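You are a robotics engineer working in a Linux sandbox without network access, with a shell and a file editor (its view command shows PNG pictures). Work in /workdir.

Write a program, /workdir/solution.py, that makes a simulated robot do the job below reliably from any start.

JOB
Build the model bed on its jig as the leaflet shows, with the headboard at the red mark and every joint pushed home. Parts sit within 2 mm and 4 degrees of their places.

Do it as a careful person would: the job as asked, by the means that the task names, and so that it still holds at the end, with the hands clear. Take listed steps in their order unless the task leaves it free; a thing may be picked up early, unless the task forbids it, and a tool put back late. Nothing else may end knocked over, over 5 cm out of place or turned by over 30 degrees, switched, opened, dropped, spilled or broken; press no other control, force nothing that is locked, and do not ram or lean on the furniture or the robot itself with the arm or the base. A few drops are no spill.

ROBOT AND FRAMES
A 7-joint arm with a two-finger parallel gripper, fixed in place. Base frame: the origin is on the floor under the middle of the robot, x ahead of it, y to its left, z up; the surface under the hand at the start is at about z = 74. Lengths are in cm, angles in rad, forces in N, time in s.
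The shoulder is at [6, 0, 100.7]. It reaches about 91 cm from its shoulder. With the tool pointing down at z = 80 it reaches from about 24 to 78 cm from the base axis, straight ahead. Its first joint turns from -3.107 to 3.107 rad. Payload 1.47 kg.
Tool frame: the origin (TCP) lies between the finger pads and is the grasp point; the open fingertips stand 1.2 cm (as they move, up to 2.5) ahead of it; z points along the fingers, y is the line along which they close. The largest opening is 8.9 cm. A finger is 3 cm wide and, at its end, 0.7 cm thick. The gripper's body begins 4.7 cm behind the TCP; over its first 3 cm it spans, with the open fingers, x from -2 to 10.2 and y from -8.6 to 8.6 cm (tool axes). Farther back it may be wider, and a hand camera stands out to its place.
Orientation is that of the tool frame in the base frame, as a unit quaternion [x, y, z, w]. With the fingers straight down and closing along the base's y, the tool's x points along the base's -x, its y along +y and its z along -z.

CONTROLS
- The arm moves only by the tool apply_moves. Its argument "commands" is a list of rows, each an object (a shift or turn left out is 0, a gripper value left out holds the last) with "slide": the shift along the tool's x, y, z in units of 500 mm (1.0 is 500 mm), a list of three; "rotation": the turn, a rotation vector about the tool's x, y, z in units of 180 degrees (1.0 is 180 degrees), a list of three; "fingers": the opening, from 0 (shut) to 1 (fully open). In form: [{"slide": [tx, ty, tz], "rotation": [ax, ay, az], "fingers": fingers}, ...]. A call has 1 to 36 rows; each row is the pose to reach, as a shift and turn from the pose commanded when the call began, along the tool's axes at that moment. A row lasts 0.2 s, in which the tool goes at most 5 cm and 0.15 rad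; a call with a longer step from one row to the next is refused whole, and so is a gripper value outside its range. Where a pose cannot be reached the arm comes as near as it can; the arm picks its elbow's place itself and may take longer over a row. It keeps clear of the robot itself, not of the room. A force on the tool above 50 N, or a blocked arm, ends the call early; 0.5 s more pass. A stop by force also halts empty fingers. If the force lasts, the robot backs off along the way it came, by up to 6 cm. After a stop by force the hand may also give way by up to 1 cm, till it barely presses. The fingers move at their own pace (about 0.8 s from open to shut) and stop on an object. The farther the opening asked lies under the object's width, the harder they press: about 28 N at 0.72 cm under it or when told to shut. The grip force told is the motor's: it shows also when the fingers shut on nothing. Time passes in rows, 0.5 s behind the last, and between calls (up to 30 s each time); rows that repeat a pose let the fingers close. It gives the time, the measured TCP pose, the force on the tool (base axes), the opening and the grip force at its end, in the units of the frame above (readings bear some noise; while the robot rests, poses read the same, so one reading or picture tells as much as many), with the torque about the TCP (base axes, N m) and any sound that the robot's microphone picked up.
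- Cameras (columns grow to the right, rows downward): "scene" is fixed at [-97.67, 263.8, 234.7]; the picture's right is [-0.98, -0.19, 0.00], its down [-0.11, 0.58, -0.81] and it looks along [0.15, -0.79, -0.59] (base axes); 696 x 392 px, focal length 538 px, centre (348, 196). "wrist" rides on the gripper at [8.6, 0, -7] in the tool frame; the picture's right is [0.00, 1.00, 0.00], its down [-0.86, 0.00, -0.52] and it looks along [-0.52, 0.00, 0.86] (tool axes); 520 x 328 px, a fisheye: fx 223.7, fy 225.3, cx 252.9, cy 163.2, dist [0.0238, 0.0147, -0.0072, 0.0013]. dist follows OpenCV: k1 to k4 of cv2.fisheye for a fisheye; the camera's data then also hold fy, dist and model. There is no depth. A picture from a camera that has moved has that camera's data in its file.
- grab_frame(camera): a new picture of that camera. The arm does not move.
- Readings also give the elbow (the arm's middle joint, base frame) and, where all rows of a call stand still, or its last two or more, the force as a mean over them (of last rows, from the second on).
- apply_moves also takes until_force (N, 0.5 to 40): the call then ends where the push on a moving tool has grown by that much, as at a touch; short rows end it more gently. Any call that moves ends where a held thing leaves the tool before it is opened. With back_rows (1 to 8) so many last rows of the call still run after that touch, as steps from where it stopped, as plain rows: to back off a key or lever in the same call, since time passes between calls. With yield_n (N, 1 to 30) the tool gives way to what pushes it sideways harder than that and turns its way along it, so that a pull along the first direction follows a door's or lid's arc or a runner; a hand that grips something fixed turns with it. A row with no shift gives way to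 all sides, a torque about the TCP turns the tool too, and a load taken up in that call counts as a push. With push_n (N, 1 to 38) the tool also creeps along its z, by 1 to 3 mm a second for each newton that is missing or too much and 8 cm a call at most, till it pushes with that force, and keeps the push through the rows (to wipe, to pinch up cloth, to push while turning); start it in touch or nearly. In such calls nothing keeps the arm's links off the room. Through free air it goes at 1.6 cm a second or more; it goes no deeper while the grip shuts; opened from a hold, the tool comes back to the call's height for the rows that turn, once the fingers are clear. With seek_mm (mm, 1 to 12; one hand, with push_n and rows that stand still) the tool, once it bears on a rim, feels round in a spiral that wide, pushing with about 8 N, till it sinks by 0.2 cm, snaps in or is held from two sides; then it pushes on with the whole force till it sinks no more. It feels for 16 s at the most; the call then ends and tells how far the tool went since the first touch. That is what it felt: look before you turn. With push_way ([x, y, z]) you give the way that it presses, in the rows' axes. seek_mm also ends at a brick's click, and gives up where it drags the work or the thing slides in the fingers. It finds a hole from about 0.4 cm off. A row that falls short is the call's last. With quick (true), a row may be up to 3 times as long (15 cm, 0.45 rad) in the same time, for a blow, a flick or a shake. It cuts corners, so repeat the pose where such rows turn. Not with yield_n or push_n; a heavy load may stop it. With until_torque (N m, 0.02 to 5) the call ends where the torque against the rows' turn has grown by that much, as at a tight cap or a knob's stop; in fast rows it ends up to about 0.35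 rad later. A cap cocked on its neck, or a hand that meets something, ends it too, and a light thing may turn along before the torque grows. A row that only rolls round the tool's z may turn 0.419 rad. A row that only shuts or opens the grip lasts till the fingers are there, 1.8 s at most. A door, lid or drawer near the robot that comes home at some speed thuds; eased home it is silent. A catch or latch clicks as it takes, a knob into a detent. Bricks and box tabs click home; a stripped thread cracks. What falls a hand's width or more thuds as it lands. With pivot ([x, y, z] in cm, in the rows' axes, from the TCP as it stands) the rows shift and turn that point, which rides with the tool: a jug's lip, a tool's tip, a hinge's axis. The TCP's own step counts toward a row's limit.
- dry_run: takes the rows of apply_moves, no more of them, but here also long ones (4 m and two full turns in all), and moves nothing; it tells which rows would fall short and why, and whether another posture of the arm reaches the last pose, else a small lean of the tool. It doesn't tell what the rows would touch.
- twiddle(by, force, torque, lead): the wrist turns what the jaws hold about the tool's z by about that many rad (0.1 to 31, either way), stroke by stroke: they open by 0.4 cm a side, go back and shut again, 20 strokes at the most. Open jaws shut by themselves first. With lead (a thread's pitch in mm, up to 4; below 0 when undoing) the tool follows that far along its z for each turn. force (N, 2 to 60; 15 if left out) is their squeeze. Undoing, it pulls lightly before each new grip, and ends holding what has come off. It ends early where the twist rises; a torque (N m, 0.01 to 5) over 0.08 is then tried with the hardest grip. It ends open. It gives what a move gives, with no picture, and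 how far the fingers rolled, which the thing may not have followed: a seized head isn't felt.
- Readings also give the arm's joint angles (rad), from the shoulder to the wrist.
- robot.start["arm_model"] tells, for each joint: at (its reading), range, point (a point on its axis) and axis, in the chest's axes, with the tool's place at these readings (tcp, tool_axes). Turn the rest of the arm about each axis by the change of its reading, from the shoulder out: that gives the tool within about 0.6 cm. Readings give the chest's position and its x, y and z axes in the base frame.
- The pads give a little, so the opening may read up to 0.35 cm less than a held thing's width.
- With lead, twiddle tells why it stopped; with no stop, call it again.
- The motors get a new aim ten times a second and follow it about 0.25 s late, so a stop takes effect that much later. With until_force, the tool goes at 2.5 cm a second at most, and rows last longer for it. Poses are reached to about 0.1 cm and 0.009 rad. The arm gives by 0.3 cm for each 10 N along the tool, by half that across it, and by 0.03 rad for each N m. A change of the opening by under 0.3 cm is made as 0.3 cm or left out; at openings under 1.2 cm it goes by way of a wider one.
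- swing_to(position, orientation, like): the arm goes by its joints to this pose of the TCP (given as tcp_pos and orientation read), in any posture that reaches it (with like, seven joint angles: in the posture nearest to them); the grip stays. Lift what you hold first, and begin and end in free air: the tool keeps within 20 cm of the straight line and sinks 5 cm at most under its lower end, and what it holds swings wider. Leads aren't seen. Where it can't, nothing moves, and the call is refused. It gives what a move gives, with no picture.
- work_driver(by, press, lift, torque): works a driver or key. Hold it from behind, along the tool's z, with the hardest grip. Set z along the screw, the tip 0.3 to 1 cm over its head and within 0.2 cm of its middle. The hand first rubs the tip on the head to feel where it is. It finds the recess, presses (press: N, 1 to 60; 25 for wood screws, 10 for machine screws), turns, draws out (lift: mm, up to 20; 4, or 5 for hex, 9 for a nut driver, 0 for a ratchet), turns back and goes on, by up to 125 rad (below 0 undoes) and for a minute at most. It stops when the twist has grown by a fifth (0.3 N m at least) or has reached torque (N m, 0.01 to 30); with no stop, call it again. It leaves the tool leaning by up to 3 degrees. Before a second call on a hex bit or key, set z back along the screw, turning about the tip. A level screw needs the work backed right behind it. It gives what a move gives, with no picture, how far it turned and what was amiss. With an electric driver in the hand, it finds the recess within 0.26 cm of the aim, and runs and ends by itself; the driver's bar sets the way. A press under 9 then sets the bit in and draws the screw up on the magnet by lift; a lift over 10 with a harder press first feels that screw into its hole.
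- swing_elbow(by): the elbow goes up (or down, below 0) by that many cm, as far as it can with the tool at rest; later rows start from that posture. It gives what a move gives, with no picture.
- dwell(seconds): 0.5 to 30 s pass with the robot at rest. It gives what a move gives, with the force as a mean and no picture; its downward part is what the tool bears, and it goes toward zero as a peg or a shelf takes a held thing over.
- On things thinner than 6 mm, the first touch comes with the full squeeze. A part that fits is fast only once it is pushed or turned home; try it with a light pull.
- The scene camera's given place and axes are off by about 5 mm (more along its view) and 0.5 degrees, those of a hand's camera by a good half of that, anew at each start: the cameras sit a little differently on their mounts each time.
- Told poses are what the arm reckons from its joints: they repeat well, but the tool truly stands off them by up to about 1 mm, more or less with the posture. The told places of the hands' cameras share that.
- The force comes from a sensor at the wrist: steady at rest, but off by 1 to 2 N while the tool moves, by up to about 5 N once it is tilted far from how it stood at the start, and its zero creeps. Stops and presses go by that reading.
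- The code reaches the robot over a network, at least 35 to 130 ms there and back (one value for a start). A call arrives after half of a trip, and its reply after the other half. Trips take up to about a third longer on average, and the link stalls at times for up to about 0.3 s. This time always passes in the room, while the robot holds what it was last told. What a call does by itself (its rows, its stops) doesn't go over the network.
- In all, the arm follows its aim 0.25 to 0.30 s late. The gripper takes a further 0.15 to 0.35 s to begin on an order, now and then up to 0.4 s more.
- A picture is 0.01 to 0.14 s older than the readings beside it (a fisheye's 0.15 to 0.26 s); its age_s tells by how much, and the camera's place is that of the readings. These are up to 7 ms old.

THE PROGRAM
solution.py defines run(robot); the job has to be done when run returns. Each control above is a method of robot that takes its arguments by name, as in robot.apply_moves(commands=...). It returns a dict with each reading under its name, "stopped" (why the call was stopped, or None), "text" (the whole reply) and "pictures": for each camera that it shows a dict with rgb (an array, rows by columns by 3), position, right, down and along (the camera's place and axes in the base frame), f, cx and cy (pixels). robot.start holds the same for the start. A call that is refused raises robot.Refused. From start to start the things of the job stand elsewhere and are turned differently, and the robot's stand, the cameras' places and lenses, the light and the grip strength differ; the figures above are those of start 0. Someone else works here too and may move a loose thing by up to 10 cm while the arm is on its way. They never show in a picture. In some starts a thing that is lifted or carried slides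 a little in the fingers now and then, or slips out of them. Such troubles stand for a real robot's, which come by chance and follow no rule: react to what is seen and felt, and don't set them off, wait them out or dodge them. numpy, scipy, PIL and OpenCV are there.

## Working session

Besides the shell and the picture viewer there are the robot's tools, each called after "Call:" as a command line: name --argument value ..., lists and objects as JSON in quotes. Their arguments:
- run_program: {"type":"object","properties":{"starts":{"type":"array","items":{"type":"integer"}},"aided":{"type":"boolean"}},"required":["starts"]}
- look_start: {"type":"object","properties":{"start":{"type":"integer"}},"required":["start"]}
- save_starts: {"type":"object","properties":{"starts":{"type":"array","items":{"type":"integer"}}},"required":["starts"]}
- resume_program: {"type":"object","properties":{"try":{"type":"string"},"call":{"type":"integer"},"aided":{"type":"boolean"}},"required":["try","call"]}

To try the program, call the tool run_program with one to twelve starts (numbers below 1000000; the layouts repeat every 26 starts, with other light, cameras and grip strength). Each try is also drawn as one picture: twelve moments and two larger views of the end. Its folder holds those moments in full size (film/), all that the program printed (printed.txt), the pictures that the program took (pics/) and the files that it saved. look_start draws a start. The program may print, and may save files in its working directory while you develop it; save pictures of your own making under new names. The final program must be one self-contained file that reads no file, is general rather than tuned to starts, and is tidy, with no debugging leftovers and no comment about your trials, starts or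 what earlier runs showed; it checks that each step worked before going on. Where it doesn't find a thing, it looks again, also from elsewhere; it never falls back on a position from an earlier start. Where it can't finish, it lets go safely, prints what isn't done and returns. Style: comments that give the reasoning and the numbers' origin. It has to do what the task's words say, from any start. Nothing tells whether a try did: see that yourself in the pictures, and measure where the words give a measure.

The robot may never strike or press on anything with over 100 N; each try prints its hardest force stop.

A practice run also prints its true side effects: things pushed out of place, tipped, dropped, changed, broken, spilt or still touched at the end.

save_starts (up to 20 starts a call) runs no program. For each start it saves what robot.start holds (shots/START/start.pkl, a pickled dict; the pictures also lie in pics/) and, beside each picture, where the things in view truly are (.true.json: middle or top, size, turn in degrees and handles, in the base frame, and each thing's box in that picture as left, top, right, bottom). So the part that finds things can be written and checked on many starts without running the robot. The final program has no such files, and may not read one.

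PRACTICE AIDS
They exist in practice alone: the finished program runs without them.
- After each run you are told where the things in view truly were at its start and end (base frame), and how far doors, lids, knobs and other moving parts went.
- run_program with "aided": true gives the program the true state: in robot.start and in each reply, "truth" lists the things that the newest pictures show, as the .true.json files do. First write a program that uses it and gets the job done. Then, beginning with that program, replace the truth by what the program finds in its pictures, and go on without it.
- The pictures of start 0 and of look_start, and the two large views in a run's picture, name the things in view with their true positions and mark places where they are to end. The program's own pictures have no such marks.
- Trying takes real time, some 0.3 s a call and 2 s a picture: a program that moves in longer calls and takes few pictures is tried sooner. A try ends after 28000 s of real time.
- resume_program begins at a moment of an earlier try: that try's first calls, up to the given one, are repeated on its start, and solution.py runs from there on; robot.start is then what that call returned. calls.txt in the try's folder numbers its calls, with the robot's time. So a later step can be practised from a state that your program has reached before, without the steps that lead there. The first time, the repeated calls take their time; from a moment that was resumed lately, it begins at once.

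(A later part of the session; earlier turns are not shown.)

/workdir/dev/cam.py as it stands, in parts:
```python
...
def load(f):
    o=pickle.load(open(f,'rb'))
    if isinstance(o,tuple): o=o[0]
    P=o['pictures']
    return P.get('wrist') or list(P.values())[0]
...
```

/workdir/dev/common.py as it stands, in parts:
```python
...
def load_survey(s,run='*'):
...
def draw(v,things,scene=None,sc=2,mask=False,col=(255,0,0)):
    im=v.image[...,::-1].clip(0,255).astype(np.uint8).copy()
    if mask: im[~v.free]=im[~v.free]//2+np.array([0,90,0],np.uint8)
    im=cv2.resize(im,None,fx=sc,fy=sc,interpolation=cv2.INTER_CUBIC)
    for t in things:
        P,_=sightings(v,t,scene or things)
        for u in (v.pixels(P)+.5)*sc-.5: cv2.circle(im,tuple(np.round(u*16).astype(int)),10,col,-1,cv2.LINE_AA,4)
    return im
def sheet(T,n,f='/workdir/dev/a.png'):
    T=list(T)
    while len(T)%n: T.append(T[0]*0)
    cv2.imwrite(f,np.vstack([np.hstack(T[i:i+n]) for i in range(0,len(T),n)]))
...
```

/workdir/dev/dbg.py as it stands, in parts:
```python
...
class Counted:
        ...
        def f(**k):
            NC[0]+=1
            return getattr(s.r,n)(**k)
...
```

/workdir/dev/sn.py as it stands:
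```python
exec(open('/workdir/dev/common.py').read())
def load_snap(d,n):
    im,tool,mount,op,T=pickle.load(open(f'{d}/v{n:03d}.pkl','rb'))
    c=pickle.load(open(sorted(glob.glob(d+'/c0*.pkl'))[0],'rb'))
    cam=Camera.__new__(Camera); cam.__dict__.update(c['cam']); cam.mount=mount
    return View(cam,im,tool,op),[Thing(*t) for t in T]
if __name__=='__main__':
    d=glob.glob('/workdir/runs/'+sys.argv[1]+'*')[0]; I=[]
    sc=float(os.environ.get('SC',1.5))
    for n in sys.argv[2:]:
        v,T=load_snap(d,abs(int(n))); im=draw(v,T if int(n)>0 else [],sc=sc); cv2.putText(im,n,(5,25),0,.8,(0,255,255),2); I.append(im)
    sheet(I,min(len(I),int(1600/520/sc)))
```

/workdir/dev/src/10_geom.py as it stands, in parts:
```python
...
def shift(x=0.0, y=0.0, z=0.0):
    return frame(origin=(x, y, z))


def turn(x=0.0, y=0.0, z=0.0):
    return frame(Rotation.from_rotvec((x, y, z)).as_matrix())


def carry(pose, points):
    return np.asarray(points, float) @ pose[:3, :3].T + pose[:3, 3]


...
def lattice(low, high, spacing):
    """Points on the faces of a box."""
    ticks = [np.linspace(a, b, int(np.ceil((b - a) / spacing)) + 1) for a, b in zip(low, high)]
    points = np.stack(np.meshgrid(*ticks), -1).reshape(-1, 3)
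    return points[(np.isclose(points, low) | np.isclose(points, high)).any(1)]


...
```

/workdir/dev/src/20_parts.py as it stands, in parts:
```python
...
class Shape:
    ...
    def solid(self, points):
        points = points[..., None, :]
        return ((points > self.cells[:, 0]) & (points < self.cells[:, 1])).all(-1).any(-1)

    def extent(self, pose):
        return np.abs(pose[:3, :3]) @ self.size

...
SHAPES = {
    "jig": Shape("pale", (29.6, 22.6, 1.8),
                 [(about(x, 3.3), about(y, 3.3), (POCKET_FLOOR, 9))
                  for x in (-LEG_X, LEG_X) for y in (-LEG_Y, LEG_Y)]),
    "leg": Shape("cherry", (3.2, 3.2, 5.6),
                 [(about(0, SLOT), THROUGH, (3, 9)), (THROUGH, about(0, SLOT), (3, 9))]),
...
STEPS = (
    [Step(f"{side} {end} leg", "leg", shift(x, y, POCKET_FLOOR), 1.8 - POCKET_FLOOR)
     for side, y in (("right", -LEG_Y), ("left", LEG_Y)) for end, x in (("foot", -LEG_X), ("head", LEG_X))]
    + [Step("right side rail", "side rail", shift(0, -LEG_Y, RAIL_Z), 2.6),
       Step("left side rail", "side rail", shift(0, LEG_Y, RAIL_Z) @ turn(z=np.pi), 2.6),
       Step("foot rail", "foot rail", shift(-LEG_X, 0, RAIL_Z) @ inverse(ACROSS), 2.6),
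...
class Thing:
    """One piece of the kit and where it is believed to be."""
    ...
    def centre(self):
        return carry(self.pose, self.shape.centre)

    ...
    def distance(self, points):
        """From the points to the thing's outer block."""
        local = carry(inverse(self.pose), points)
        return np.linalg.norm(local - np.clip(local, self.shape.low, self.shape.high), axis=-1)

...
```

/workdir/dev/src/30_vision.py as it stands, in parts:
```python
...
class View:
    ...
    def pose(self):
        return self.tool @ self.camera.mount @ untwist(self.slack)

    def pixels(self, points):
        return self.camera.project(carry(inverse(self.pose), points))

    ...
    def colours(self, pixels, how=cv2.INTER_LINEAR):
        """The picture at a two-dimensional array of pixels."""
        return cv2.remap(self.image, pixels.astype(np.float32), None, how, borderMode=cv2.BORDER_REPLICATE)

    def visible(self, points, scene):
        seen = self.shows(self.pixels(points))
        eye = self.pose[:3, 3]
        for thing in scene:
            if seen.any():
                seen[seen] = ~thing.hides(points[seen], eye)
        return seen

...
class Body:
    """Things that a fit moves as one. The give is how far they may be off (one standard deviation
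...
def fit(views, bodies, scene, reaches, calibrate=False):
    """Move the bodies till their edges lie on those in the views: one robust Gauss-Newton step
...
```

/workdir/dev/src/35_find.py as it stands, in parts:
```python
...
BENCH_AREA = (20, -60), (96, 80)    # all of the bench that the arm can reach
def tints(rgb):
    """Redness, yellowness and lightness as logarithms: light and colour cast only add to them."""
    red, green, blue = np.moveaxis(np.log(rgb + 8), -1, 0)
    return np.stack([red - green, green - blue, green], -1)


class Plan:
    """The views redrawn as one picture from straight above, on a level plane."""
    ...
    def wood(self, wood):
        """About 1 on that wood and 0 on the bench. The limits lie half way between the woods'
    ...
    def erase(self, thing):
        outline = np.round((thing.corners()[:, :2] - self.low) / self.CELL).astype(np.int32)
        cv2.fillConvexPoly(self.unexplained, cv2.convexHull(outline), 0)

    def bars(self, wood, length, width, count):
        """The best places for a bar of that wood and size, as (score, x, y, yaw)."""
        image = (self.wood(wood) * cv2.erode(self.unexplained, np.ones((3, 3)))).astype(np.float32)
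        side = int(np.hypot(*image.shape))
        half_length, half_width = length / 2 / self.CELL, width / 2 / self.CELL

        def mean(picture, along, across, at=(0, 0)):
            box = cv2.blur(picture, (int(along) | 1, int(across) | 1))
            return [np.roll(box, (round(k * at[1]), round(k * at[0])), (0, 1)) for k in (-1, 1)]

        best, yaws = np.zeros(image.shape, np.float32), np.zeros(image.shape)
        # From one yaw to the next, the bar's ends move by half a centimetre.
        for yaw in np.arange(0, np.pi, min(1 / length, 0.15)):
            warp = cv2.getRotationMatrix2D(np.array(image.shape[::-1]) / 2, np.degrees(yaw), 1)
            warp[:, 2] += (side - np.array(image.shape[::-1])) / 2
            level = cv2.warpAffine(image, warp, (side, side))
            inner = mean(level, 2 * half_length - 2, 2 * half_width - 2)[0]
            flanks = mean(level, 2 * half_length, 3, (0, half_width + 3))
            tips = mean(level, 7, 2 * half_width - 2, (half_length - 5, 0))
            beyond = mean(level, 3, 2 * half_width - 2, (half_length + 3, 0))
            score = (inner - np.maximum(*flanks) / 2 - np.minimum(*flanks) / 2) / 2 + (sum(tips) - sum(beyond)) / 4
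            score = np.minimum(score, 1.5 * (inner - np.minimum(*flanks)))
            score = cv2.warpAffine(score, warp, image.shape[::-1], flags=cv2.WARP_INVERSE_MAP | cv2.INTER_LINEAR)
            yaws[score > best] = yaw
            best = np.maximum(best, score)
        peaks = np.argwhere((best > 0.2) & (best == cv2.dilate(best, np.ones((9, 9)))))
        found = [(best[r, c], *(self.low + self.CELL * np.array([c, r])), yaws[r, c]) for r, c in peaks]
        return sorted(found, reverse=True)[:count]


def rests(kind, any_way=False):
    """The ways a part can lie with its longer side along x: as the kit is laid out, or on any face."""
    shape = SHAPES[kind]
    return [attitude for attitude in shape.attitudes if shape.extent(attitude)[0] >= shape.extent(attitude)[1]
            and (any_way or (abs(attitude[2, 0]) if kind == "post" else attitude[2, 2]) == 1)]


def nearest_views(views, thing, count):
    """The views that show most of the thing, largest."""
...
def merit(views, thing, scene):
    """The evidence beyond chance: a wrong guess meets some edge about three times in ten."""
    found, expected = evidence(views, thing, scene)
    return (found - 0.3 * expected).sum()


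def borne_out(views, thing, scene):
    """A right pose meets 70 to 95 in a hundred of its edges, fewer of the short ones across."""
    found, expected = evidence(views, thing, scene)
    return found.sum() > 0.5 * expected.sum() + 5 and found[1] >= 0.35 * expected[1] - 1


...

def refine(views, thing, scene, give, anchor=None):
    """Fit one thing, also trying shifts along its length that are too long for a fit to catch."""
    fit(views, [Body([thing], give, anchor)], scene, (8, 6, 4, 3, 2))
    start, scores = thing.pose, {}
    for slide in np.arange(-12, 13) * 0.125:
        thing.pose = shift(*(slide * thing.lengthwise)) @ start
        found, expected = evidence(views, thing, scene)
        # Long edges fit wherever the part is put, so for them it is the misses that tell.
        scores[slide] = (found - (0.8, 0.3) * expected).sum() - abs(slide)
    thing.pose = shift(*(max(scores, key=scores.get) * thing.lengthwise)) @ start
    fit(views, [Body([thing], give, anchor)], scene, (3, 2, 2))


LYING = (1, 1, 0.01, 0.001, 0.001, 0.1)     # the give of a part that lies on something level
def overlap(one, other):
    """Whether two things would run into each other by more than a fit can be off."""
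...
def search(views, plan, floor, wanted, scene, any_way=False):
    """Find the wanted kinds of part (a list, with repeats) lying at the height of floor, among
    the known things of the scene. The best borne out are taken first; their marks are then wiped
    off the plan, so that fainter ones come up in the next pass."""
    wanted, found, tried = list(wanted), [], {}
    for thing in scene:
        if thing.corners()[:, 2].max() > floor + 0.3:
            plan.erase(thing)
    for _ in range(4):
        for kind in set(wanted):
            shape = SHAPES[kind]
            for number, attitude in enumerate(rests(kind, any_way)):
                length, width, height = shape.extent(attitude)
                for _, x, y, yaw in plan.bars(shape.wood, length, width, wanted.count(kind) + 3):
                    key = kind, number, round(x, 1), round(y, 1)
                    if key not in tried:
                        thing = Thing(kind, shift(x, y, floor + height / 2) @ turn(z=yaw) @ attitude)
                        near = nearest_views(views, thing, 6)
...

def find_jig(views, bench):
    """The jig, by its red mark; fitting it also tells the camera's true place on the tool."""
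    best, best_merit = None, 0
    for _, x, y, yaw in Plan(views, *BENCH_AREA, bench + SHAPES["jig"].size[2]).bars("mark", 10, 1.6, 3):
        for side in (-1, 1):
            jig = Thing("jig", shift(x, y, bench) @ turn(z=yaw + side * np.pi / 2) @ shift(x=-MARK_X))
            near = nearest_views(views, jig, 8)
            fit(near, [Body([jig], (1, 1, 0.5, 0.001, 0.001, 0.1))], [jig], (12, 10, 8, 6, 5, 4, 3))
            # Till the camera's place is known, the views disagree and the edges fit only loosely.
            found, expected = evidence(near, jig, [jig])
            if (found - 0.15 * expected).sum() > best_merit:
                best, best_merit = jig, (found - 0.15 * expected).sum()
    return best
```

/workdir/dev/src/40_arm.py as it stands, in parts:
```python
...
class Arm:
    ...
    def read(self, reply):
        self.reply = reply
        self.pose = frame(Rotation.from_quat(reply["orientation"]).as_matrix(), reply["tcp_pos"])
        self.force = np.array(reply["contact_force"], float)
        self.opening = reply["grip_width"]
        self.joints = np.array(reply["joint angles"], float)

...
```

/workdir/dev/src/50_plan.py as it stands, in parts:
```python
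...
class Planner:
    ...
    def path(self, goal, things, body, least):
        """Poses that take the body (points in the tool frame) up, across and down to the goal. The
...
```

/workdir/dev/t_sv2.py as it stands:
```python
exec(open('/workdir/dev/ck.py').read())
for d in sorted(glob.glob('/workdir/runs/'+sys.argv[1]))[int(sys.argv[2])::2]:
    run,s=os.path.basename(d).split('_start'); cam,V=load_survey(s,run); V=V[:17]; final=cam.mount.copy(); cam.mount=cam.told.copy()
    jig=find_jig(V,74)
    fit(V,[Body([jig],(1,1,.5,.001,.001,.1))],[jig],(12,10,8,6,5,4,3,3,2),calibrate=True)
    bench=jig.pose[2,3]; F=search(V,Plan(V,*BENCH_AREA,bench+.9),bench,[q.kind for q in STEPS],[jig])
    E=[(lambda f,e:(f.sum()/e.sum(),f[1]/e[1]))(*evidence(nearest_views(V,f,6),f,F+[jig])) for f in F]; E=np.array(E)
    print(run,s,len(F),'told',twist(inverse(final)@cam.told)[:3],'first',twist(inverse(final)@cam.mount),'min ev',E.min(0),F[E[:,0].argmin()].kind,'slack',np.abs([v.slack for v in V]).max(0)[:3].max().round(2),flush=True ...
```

View /workdir/dev/a.png

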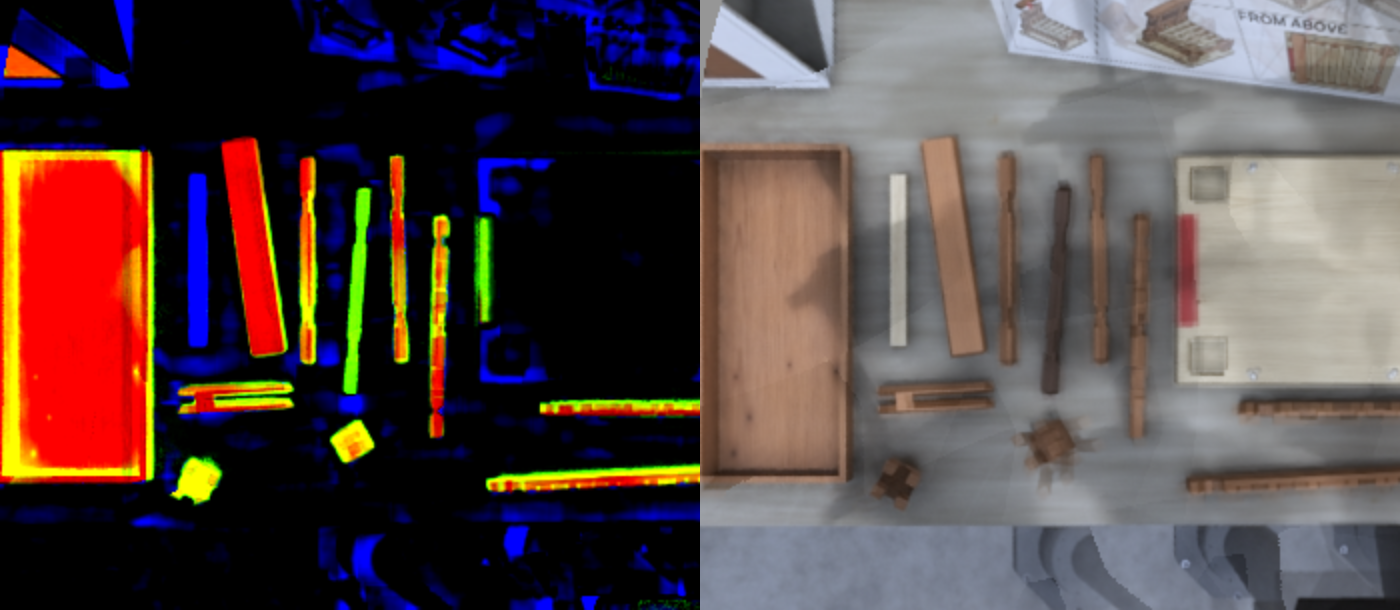

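```bash
cd /workdir; python3 - <<'E'
exec(open('/workdir/dev/ck.py').read())
for run,s,n in (('017',10,17),):
    cam,V=load_survey(s,run); V=V[:n]; cam.mount=cam.told.copy()
    jig=find_jig(V,74)
    fit(V,[Body([jig],(1,1,.5,.001,.001,.1))],[jig],(12,10,8,6,5,4,3,3,2),calibrate=True)
    bench=jig.pose[2,3]; P=Plan(V,*BENCH_AREA,bench+.9); F=search(V,P,bench,[q.kind for q in STEPS],[jig])
    print([(f.kind,f.centre[:2].round()) for f in F if f.centre[1]>30])
    P=Plan(V,*BENCH_AREA,bench+.9); print(np.array(P.bars('dark',20.6,1.2,6)).round(2))
# colour of top faces of each kind, relative to bench
R=collections.defaultdict(list)
for d in sorted(glob.glob('/workdir/runs/0[12][07]_*'))[1:]:
    run,s=os.path.basename(d).split('_start'); cam,V=load_survey(s,run); V=V[:17]
    c=pickle.load(open(sorted(glob.glob(d+'/c0*.pkl'))[0],'rb')); P=Plan(V,*BENCH_AREA,74.9)
    for k,p in c['loose']:
        t=Thing(k,p); pts=carry(p,t.shape.centre+np.outer(np.linspace(-.4,.4,17),np.eye(3)[t.shape.size.argmax()]*t.shape.size))
        idx=np.round((pts[:,:2]-P.low)/P.CELL).astype(int); R[k].append(np.r_[np.median(P.tint[idx[:,1],idx[:,0]],0),np.median(P.red[idx[:,1],idx[:,0]])])
for k,r in R.items(): print(f'{k:13}',np.min(r,0),np.max(r,0))
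E
```

```text
[('head rail', array([48., 36.])), ('dark plank', array([55., 49.])), ('cherry plank', array([55., 40.])), ('cap', array([56., 55.])), ('post', array([41., 56.])), ('slat', array([55., 60.])), ('leg', array([37., 45.])), ('leg', array([33., 60.]))]
[[ 0.99 51.8  44.2   3.06]
 [ 0.68 43.   64.8   0.  ]
 [ 0.66 55.4  78.6   0.  ]
 [ 0.65 54.8  48.6   0.  ]
 [ 0.62 45.8  44.8   3.01]
 [ 0.62 43.   78.8   0.  ]]
side rail     [ 0.232  0.16  -0.587  0.196] [ 0.311  0.257 -0.192  0.252]
head rail     [ 0.274  0.211 -0.572  0.234] [ 0.312  0.275 -0.252  0.272]
beam          [-0.007  0.064  0.128 -0.041] [0.041 0.083 0.505 0.029]
foot rail     [ 0.277  0.212 -0.493  0.242] [ 0.311  0.27  -0.278  0.289]
post          [ 0.075  0.018 -1.693  0.008] [ 0.375  0.22  -0.472  0.195]
cherry plank  [ 0.265  0.191 -0.605  0.232] [ 0.313  0.279 -0.246  0.277]
dark plank    [ 0.183  0.063 -0.995  0.142] [ 0.211  0.092 -0.749  0.182]
slat          [-0.047  0.052  0.031 -0.104] [0.037 0.078 0.536 0.029]
cap           [ 0.256  0.202 -0.29   0.249] [0.288 0.23  0.048 0.273]
leg           [ 0.273  0.182 -1.36   0.26 ] [ 0.353  0.285 -0.342  0.345]
```

```bash
cd /workdir; python3 - <<'E'
p='dev/src/35_find.py'; s=open(p).read()
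s=s.replace('''        image = (self.wood(wood) * cv2.erode(self.unexplained, np.ones((3, 3)))).astype(np.float32)
''','''        image = (self.wood(wood) * cv2.erode(self.unexplained, np.ones((3, 3)))).astype(np.float32)
        image = cv2.morphologyEx(image, cv2.MORPH_TOPHAT, np.ones((35, 35)))    # no part is 7 cm wide
''')
s=s.replace('''def refine(views''','''def wood_seen(views, thing, scene, bare):
    """The wood that shows at the thing's place; the planks differ in nothing else. Against the
    bare bench, redness and yellowness add up to about 0.27 for dark wood and 0.5 for cherry."""
    shape, others = thing.shape, [other for other in scene if other is not thing]
    core = lattice(shape.low + 0.3, shape.high - 0.3, 0.8)
    core = carry(thing.pose, core[shape.solid(core)])
    seen = [tints(view.colours(view.pixels(core[None])))[0, view.visible(core, others)] for view in views]
    redness, yellowness, _ = np.median(np.vstack(seen + [bare]), axis=0) - bare
    return "pale" if redness < 0.1 else "dark" if redness + yellowness < 0.38 else "cherry"


def refine(views''')
old=s[s.index('    for _ in range(4):\n        for kind in set(wanted)'):s.index('def find_jig')]
new='''    for extra in (2, 4, 8, 12):
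        for kind in sorted(set(wanted)):
            shape = SHAPES[kind]
            for number, attitude in enumerate(rests(kind, any_way)):
                length, width, height = shape.extent(attitude)
                for _, x, y, yaw in plan.bars(shape.wood, length, width, wanted.count(kind) + extra):
                    key = kind, number, round(x, 1), round(y, 1)
                    if key not in tried:
                        thing = Thing(kind, shift(x, y, floor + height / 2) @ turn(z=yaw) @ attitude)
                        near = nearest_views(views, thing, 6)
                        around = [thing] + [t for t in scene + found if t.distance(thing.centre) < 20]
                        fit(near, [Body([thing], LYING)], around, (6, 5, 4, 3, 2, 2))
                        good = borne_out(near, thing, around) and wood_seen(near, thing, around, plan.bare) == shape.wood
                        tried[key] = thing, merit(near, thing, around), good
        for thing, _, good in sorted(tried.values(), key=lambda guess: -guess[1]):
            if good and thing.kind in wanted and not any(overlap(thing, other) for other in scene + found):
                wanted.remove(thing.kind)
                found.append(thing)
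                plan.erase(thing)
    return found


'''
s=s.replace(old,new); open(p,'w').write(s)
E
cat >> dev/t_sv2.py <<'E'
    P=Plan(V,*BENCH_AREA,bench+.9); W=collections.defaultdict(list)
    for t in F:
        shape=t.shape; core=lattice(shape.low+.3,shape.high-.3,.8); core=carry(t.pose,core[shape.solid(core)])
        seen=[tints(v.colours(v.pixels(core[None])))[0,v.visible(core,[o for o in F if o is not t])] for v in nearest_views(V,t,6)]
        r,y,l=np.median(np.vstack(seen),0)-P.bare; W[shape.wood].append((r,r+y))
    c=pickle.load(open(sorted(glob.glob(d+'/c0*.pkl'))[0],'rb')); L=[Thing(*q) for q in c['loose']]
    print('    ',{k:(np.min(w,0).round(2).tolist(),np.max(w,0).round(2).tolist()) for k,w in W.items()},[(t.kind,t.centre) for t in F if not any(o.kind==t.kind and np.linalg.norm(o.centre-t.centre)<.5 for o in L)])
E
(python3 dev/t_sv2.py '0[12][07]_*' 0 > /tmp/a1 2>&1 &  python3 dev/t_sv2.py '0[12][07]_*' 1 > /tmp/a2 2>&1; wait); cat /tmp/a1 /tmp/a2 | cut -c1-230 | sed 's/told.*min ev//' | sed -E 's/([0-9]\.[0-9]{2})[0-9]+/\1/g'
```

```text
010 0 20  [0.77 0.64] foot rail slack 0.03
     {'cherry': ([0.24, 0.43], [0.33, 0.6]), 'dark': ([0.21, 0.29], [0.21, 0.29]), 'pale': ([0.0, 0.06], [0.03, 0.09])} []
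017 10 20  [0.73 0.57] post slack 0.03
     {'cherry': ([0.23, 0.41], [0.32, 0.59]), 'pale': ([-0.01, 0.05], [0.02, 0.09]), 'dark': ([0.17, 0.22], [0.17, 0.22])} []
017 4 20  [0.65 0.52] leg slack 0.04
     {'cherry': ([0.24, 0.41], [0.33, 0.59]), 'pale': ([0.02, 0.08], [0.04, 0.13]), 'dark': ([0.2, 0.28], [0.2, 0.28])} []
017 8 20  [0.73 0.57] side rail slack 0.05
     {'cherry': ([0.24, 0.43], [0.32, 0.59]), 'dark': ([0.19, 0.26], [0.19, 0.26]), 'pale': ([0.03, 0.09], [0.03, 0.1])} []
020 13 20  [0.68 0.61] post slack 0.04
     {'cherry': ([0.24, 0.43], [0.32, 0.59]), 'dark': ([0.2, 0.28], [0.2, 0.28]), 'pale': ([0.02, 0.08], [0.03, 0.1])} []
020 6 20  [0.71 0.60] side rail slack 0.04
     {'cherry': ([0.25, 0.43], [0.34, 0.63]), 'pale': ([0.02, 0.07], [0.03, 0.1]), 'dark': ([0.22, 0.32], [0.22, 0.32])} []
020 9 20  [0.65 0.51] leg slack 0.05
     {'cherry': ([0.23, 0.42], [0.31, 0.55]), 'dark': ([0.19, 0.26], [0.19, 0.26]), 'pale': ([0.01, 0.05], [0.03, 0.09])} [('post', array([36.1  , 38.81, 75.19 ]))]
017 1 20  [0.73 0.59] leg slack 0.07
     {'cherry': ([0.24, 0.43], [0.32, 0.57]), 'pale': ([0.02, 0.09], [0.04, 0.12]), 'dark': ([0.2, 0.27], [0.2, 0.27])} []
017 12 20  [0.71 0.58 ] post slack 0.03
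     {'cherry': ([0.24, 0.43], [0.32, 0.58]), 'dark': ([0.2, 0.29], [0.2, 0.29]), 'pale': ([0.02, 0.07], [0.03, 0.1])} []
017 5 20  [0.65 0.63] leg slack 0.04
     {'cherry': ([0.24, 0.42], [0.33, 0.6]), 'dark': ([0.22, 0.32], [0.22, 0.32]), 'pale': ([0.02, 0.09], [0.03, 0.1])} []
020 12 20  [0.68 0.58] post slack 0.03
     {'cherry': ([0.25, 0.43], [0.32, 0.58]), 'dark': ([0.2, 0.29], [0.2, 0.29]), 'pale': ([0.02, 0.08], [0.03, 0.1])} []
020 14 20  [0.74 0.61] leg slack 0.04
     {'cherry': ([0.24, 0.43], [0.33, 0.59]), 'pale': ([0.01, 0.07], [0.03, 0.1]), 'dark': ([0.19, 0.26], [0.19, 0.26])} []
020 7 20  [0.66 0.57] post slack 0.06
     {'cherry': ([0.25, 0.44], [0.32, 0.58]), 'pale': ([0.03, 0.09], [0.04, 0.11]), 'dark': ([0.2, 0.27], [0.2, 0.27])} []
```

```bash
cd /workdir; python3 - <<'E'
p='dev/src/35_find.py'; s=open(p).read()
old=s[s.index('def wood_seen('):s.index('def refine(')]
new='''def right_wood(views, thing, scene, bare):
    """Whether the thing's own wood shows at its place; the planks differ in nothing else. Against
    the bare bench, redness and yellowness add up to about 0.27 for the dark one and 0.5 for cherry."""
    shape, others = thing.shape, [other for other in scene if other is not thing]
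    core = lattice(shape.low + 0.3, shape.high - 0.3, 0.8)
    core = carry(thing.pose, core[shape.solid(core)])
    seen = [tints(view.colours(view.pixels(core[None])))[0, view.visible(core, others)] for view in views]
    redness, yellowness, _ = np.median(np.vstack(seen + [bare]), axis=0) - bare
    if "plank" in thing.kind and (redness + yellowness < 0.39) != (shape.wood == "dark"):
        return False
    return (redness < 0.1) == (shape.wood == "pale")


'''
s=s.replace(old,new).replace("wood_seen(near, thing, around, plan.bare) == shape.wood","right_wood(near, thing, around, plan.bare)"); open(p,'w').write(s)
E
grep -A22 "^centre beam" runs/020_start13/log.txt | cut -c1-150;  grep -A32 "^right post" runs/020_start14/log.txt | cut -c1-150 | head -34; grep -A16 "^slat 1" runs/020_start7/log.txt | cut -c1-150; grep -B5 -A6 SLID runs/020_start6/log.txt | cut -c1-150
```

```text
centre beam 266.9
   <checkpoint step call 155>
  see beam True ev 141/152 8/8
   [v33 call 157]
 pick beam cost 0.5 tilt 0.15 moved [-0.455  0.008  0.002] None w 1.2 27.6 [-0.052  0.041  0.03 ]
  free [ 0.023  0.088 -0.002] gain 3.3 True
   [v34 call 161]
  hand [ 0.019  0.005  0.003  0.001 -0.    -0.002] work [-0.016 -0.023  0.057] ev 48/52 4/4
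  free [ 0.06   0.333 -0.001] gain 9.0 True
  SLID
   [v35 call 163]
  hand [ 0.076 -0.022  0.336  0.    -0.002 -0.001] work [ 0.058 -0.008  0.063] ev 43/54 4/4
  align 2 [-0.128  0.005  0.072  0.002  0.007 -0.005]
   <checkpoint hover call 166>
  lower stopped in row 11: [-0.137  0.008  0.378 -0.     0.013 -0.007] [0.2 0.  0.9]
  EASE wiggle [-0.08  -0.107  0.332 -0.006  0.007 -0.002] [-1.2 -0.4  6.7] 291.8 None
  lower stopped in row 3:  [-0.109 -0.087  0.332 -0.006  0.007 -0.002] [-0.1 -0.4  0.5]
  EASE feel_round [ 0.308  0.174 -0.612 -0.005 -0.037 -0.01 ] [ 0.3 -0.2  1.1] 298.3 stopped in row 3: it sank and bears again, or is held from two si
  lower stopped in row 3:  [ 0.307  0.164 -0.612 -0.005 -0.037 -0.01 ] [ 0.3 -0.3  0.8]
   [v36 call 174]
  measure beam 1 [-0.042  0.065 -0.149] 0.007 ev 135/153 4/4
slat 1 302.4
   <checkpoint step call 174>
right post 475.8
   <checkpoint step call 278>
  see post True ev 181/215 16/21
   [v68 call 280]
 pick post cost 3.6 tilt 0.75 moved [-0.026  0.068  0.   ] None w 2.4 27.7 [ 0.059 -0.01   0.011]
  free [ 0.17  -0.205 -0.053] gain 3.1 True
  SLID
   [v69 call 284]
  hand [ 0.153  0.089 -0.208  0.002 -0.054 -0.003] work [0. 0. 0.] ev 89/148 11/15
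  free [-0.145  0.189  0.038] gain 5.3 True
  SLID
   [v70 call 286]
  hand [-0.128 -0.004  0.194 -0.005  0.039 -0.001] work [ 0.033 -0.019  0.037] ev 102/148 11/15
 TROUBLE the part has slid in the fingers
right post 493.9
   <checkpoint step call 286>
  free [-0.076  0.087  0.021] gain -0.9 True
   [v71 call 288]
  hand [-0.008 -0.009 -0.001 -0.003  0.    -0.001] work [-0.002  0.102 -0.035] ev 103/148 10/15
  lower stopped in row 5:  [-0.005  0.033  0.027 -0.004  0.001 -0.001] [-0.2 -0.1  1.7]
right post 504.3
   <checkpoint step call 292>
  see post True ev 69/71 28/35
   [v72 call 294]
 pick post cost 0.2 tilt 0.00 moved [ 0.196  0.136 -0.011] None w 2.0 28.2 [ 0.034 -0.022  0.048]
  free [-0.001 -0.015  0.002] gain 1.3 True
   [v73 call 298]
  hand [-0.086  0.047 -0.033  0.005  0.002  0.   ] work [ 0.002 -0.03   0.056] ev 43/44 24/27
  free [ 0.002 -0.008  0.002] gain 0.7 True
   [v74 call 300]
  hand [-0.004  0.017 -0.007  0.003  0.001 -0.   ] work [-0.007  0.051 -0.013] ev 35/43 18/26
  align 2 [-0.056 -0.011  0.003 -0.001  0.001 -0.001]
   <checkpoint hover call 302>
  lower stopped in row 14: [-0.086 -0.001  0.033 -0.001  0.001 -0.001] [-0.6 -0.2  0.7]
slat 1 315.4
   <checkpoint step call 184>
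  see slat True ev 107/114 15/16
   [v43 call 186]
 pick slat cost 0.1 tilt 0.00 moved [ 0.065 -0.052 -0.003] None w 1.6 28.0 [-0.034  0.026 -0.051]
  free [-0.001  0.011 -0.005] gain 0.1 True
   [v44 call 190]
  hand [-0.015  0.025  0.006  0.    -0.     0.001] work [-0.001  0.046  0.04 ] ev 61/64 5/5
  free [ 0.002  0.01  -0.008] gain -0.1 True
   [v45 call 192]
  hand [-0.    -0.002  0.004  0.    -0.001 -0.001] work [ 0.011 -0.049  0.021] ev 54/64 5/5
  align 2 [-0.044  0.003  0.047  0.001 -0.006 -0.005]
   <checkpoint hover call 194>
  lower stopped in row 6:  [-0.124  0.033  0.327  0.001 -0.002 -0.005] [0.5 0.  0.4]
  EASE wiggle [-0.185 -0.017  0.147 -0.003  0.002 -0.003] [-2.2  0.3  6.6] 337.8 None
  lower stopped in row 4:  [-0.195 -0.012  0.177 -0.001  0.002 -0.003] [-0.7 -0.1  1.3]
  EASE feel_round [ 0.386 -0.028  0.036 -0.003 -0.006  0.003] [2.  0.  0.3] 348.4 stopped in row 3: it sank and bears again, or is held from two sides
 find again [58.88  66.58  74.432] []
  see slat True ev 105/114 10/10
   [v58 call 245]
 pick slat cost 3.9 tilt 0.75 moved [0.069 0.023 0.002] None w 1.6 27.3 [0.005 0.004 0.024]
  free [ 0.042  0.392 -0.006] gain 7.0 True
  SLID
   [v59 call 249]
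  hand [ 0.041  0.029  0.398 -0.002 -0.006  0.   ] work [ 0.    -0.009  0.009] ev 63/66 5/5
  free [-0.03   0.03   0.003] gain -0.0 True
   [v60 call 251]
  hand [ 0.001  0.018  0.     0.002  0.    -0.001] work [-0.059  0.018  0.029] ev 64/71 5/5
  lower stopped in row 5:  [ 0.007 -0.038 -0.266  0.002 -0.002  0.001] [-0.1  0.7  1. ]
```

```bash
cd /workdir; cat > dev/zoom.py <<'E'
# zoom.py run:n:idx ... -> crop round the end of thing idx nearest the camera
exec(open('/workdir/dev/sn.py').read().split("if __name__")[0])
I=[]
for a in sys.argv[1:]:
    run,n,i=a.split(':'); v,T=load_snap('/workdir/runs/'+run,int(n)); t=T[int(i)]
    E=[t.centre+s*t.lengthwise*t.shape.size.max()/2 for s in(-1,1)]; e=min(E,key=lambda e:np.linalg.norm(e-v.pose[:3,3]))
    c=v.pixels(e)*4; f=lambda im:cv2.getRectSubPix(im,(300,360),tuple(c.tolist()))
    I.append(np.vstack([f(draw(v,[t],T,sc=4)),f(draw(v,[],T,sc=4))]))
sheet(I,len(I))
E
python3 dev/zoom.py 020_start13:33:0 020_start13:34:-1 020_start13:35:-1 020_start7:43:0 020_start7:45:-1;  grep -A22 "^slat 1" runs/020_start7/log.txt | cut -c1-150 | tail -6
```

```text
  lower stopped in row 5:  [ 0.256 -0.018 -0.064 -0.003 -0.006  0.003] [2.4 0.1 0.9]
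   [v46 call 202]
  measure slat 1 [ 0.035 -0.011 -0.053] 0.011 ev 108/114 10/10
slat 2 352.6
   <checkpoint step call 202>
  see slat True ev 108/114 10/10
```

View /workdir/dev/a.png

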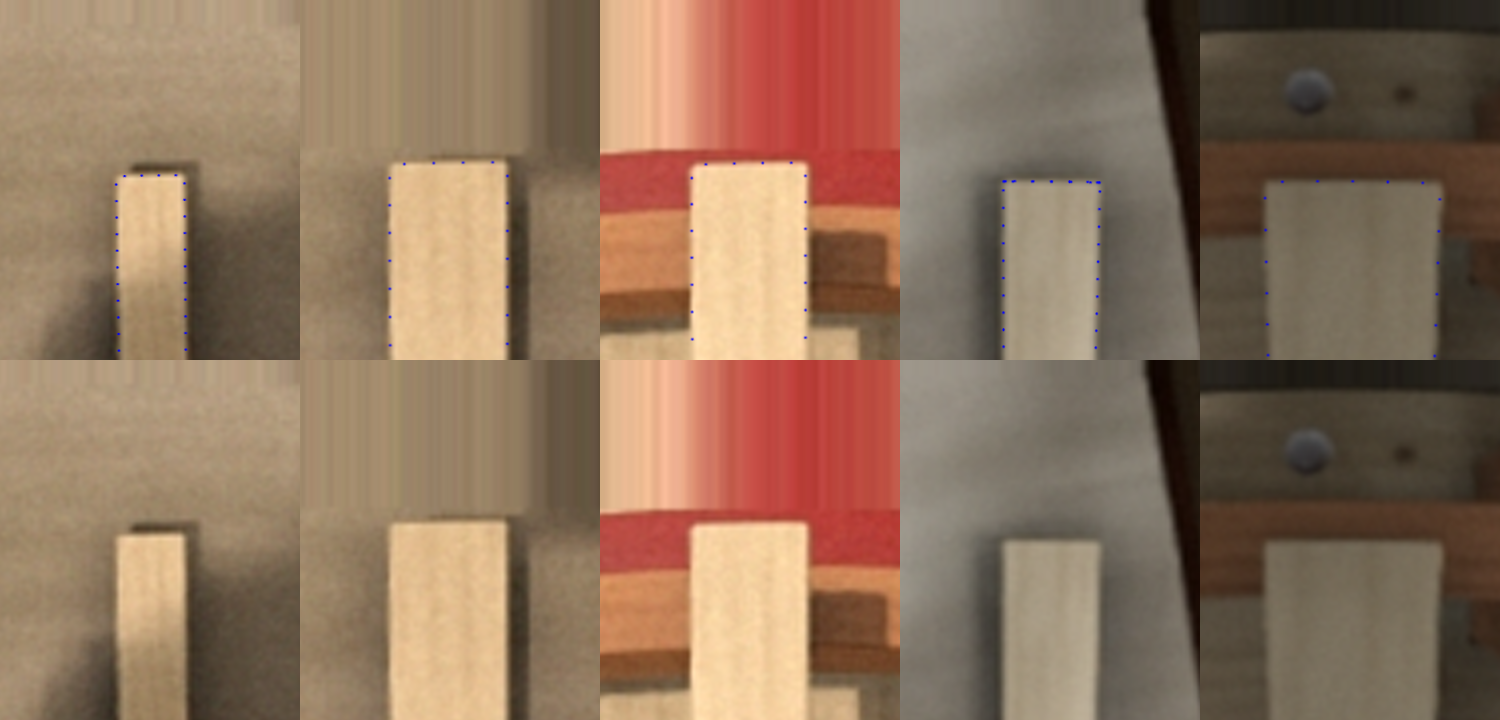

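```bash
cd /workdir && wc -l dev/src/*.py && cat dev/mk.sh dev/dbg.py
```

```text
   69 dev/src/10_geom.py
  176 dev/src/20_parts.py
  197 dev/src/30_vision.py
  223 dev/src/35_find.py
  171 dev/src/40_arm.py
   79 dev/src/45_room.py
  231 dev/src/50_plan.py
  524 dev/src/60_build.py
   11 dev/src/70_run.py
 1681 total
#!/bin/bash
cd /workdir; cat dev/src/*.py "$@" > solution.py; python3 -m py_compile solution.py; rm -rf __pycache__
import pickle
np.set_printoptions(precision=3,suppress=True,linewidth=200)
LOG=open('log.txt','w'); NS=[0]; NC=[0]
def log(*a): print(*a,file=LOG,flush=True)
def dump(name,views): pickle.dump([(v.image.astype(np.uint8),v.tool) for v in views],open(name+'.pkl','wb'))
def snap(v,things):
    NS[0]+=1
    pickle.dump((v.image.astype(np.uint8),v.tool,v.camera.mount,v.opening,[(t.kind,t.pose) for t in things]),open(f'v{NS[0]:03d}.pkl','wb'))
    log(f'   [v{NS[0]} call {NC[0]}]')
def checkpoint(b,tag):
    T=lambda t:None if t is None else (t.kind,t.pose)
    pickle.dump(dict(jig=T(b.jig),loose=[T(t) for t in b.loose],built={k.name:T(t) for k,t in b.built.items()},held=T(b.held),hold=b.hold,width=b.width,lost_at=b.lost_at,aim=b.arm.aim,reply={k:v for k,v in b.arm.reply.items() if k not in('pictures','truth')},
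      cam=b.camera.__dict__,surveyed=b.surveyed,kin=b.arm.kinematics.__dict__),open(f'c{NC[0]:04d}.pkl','wb'))
    if not hasattr(b,'roomsaved'):
        b.roomsaved=1; np.savez_compressed('room.npz',**b.room.__dict__)
    log(f'   <checkpoint {tag} call {NC[0]}>')
class Counted:
    def __init__(s,r): s.r=r; s.start=r.start; s.Refused=r.Refused
    def __getattr__(s,n):
        def f(**k):
            NC[0]+=1
            return getattr(s.r,n)(**k)
        return f
def evs(views,t,scene):
    f,e=evidence(views,t,scene); return f'ev {f[0]:.0f}/{e[0]:.0f} {f[1]:.0f}/{e[1]:.0f}'
```

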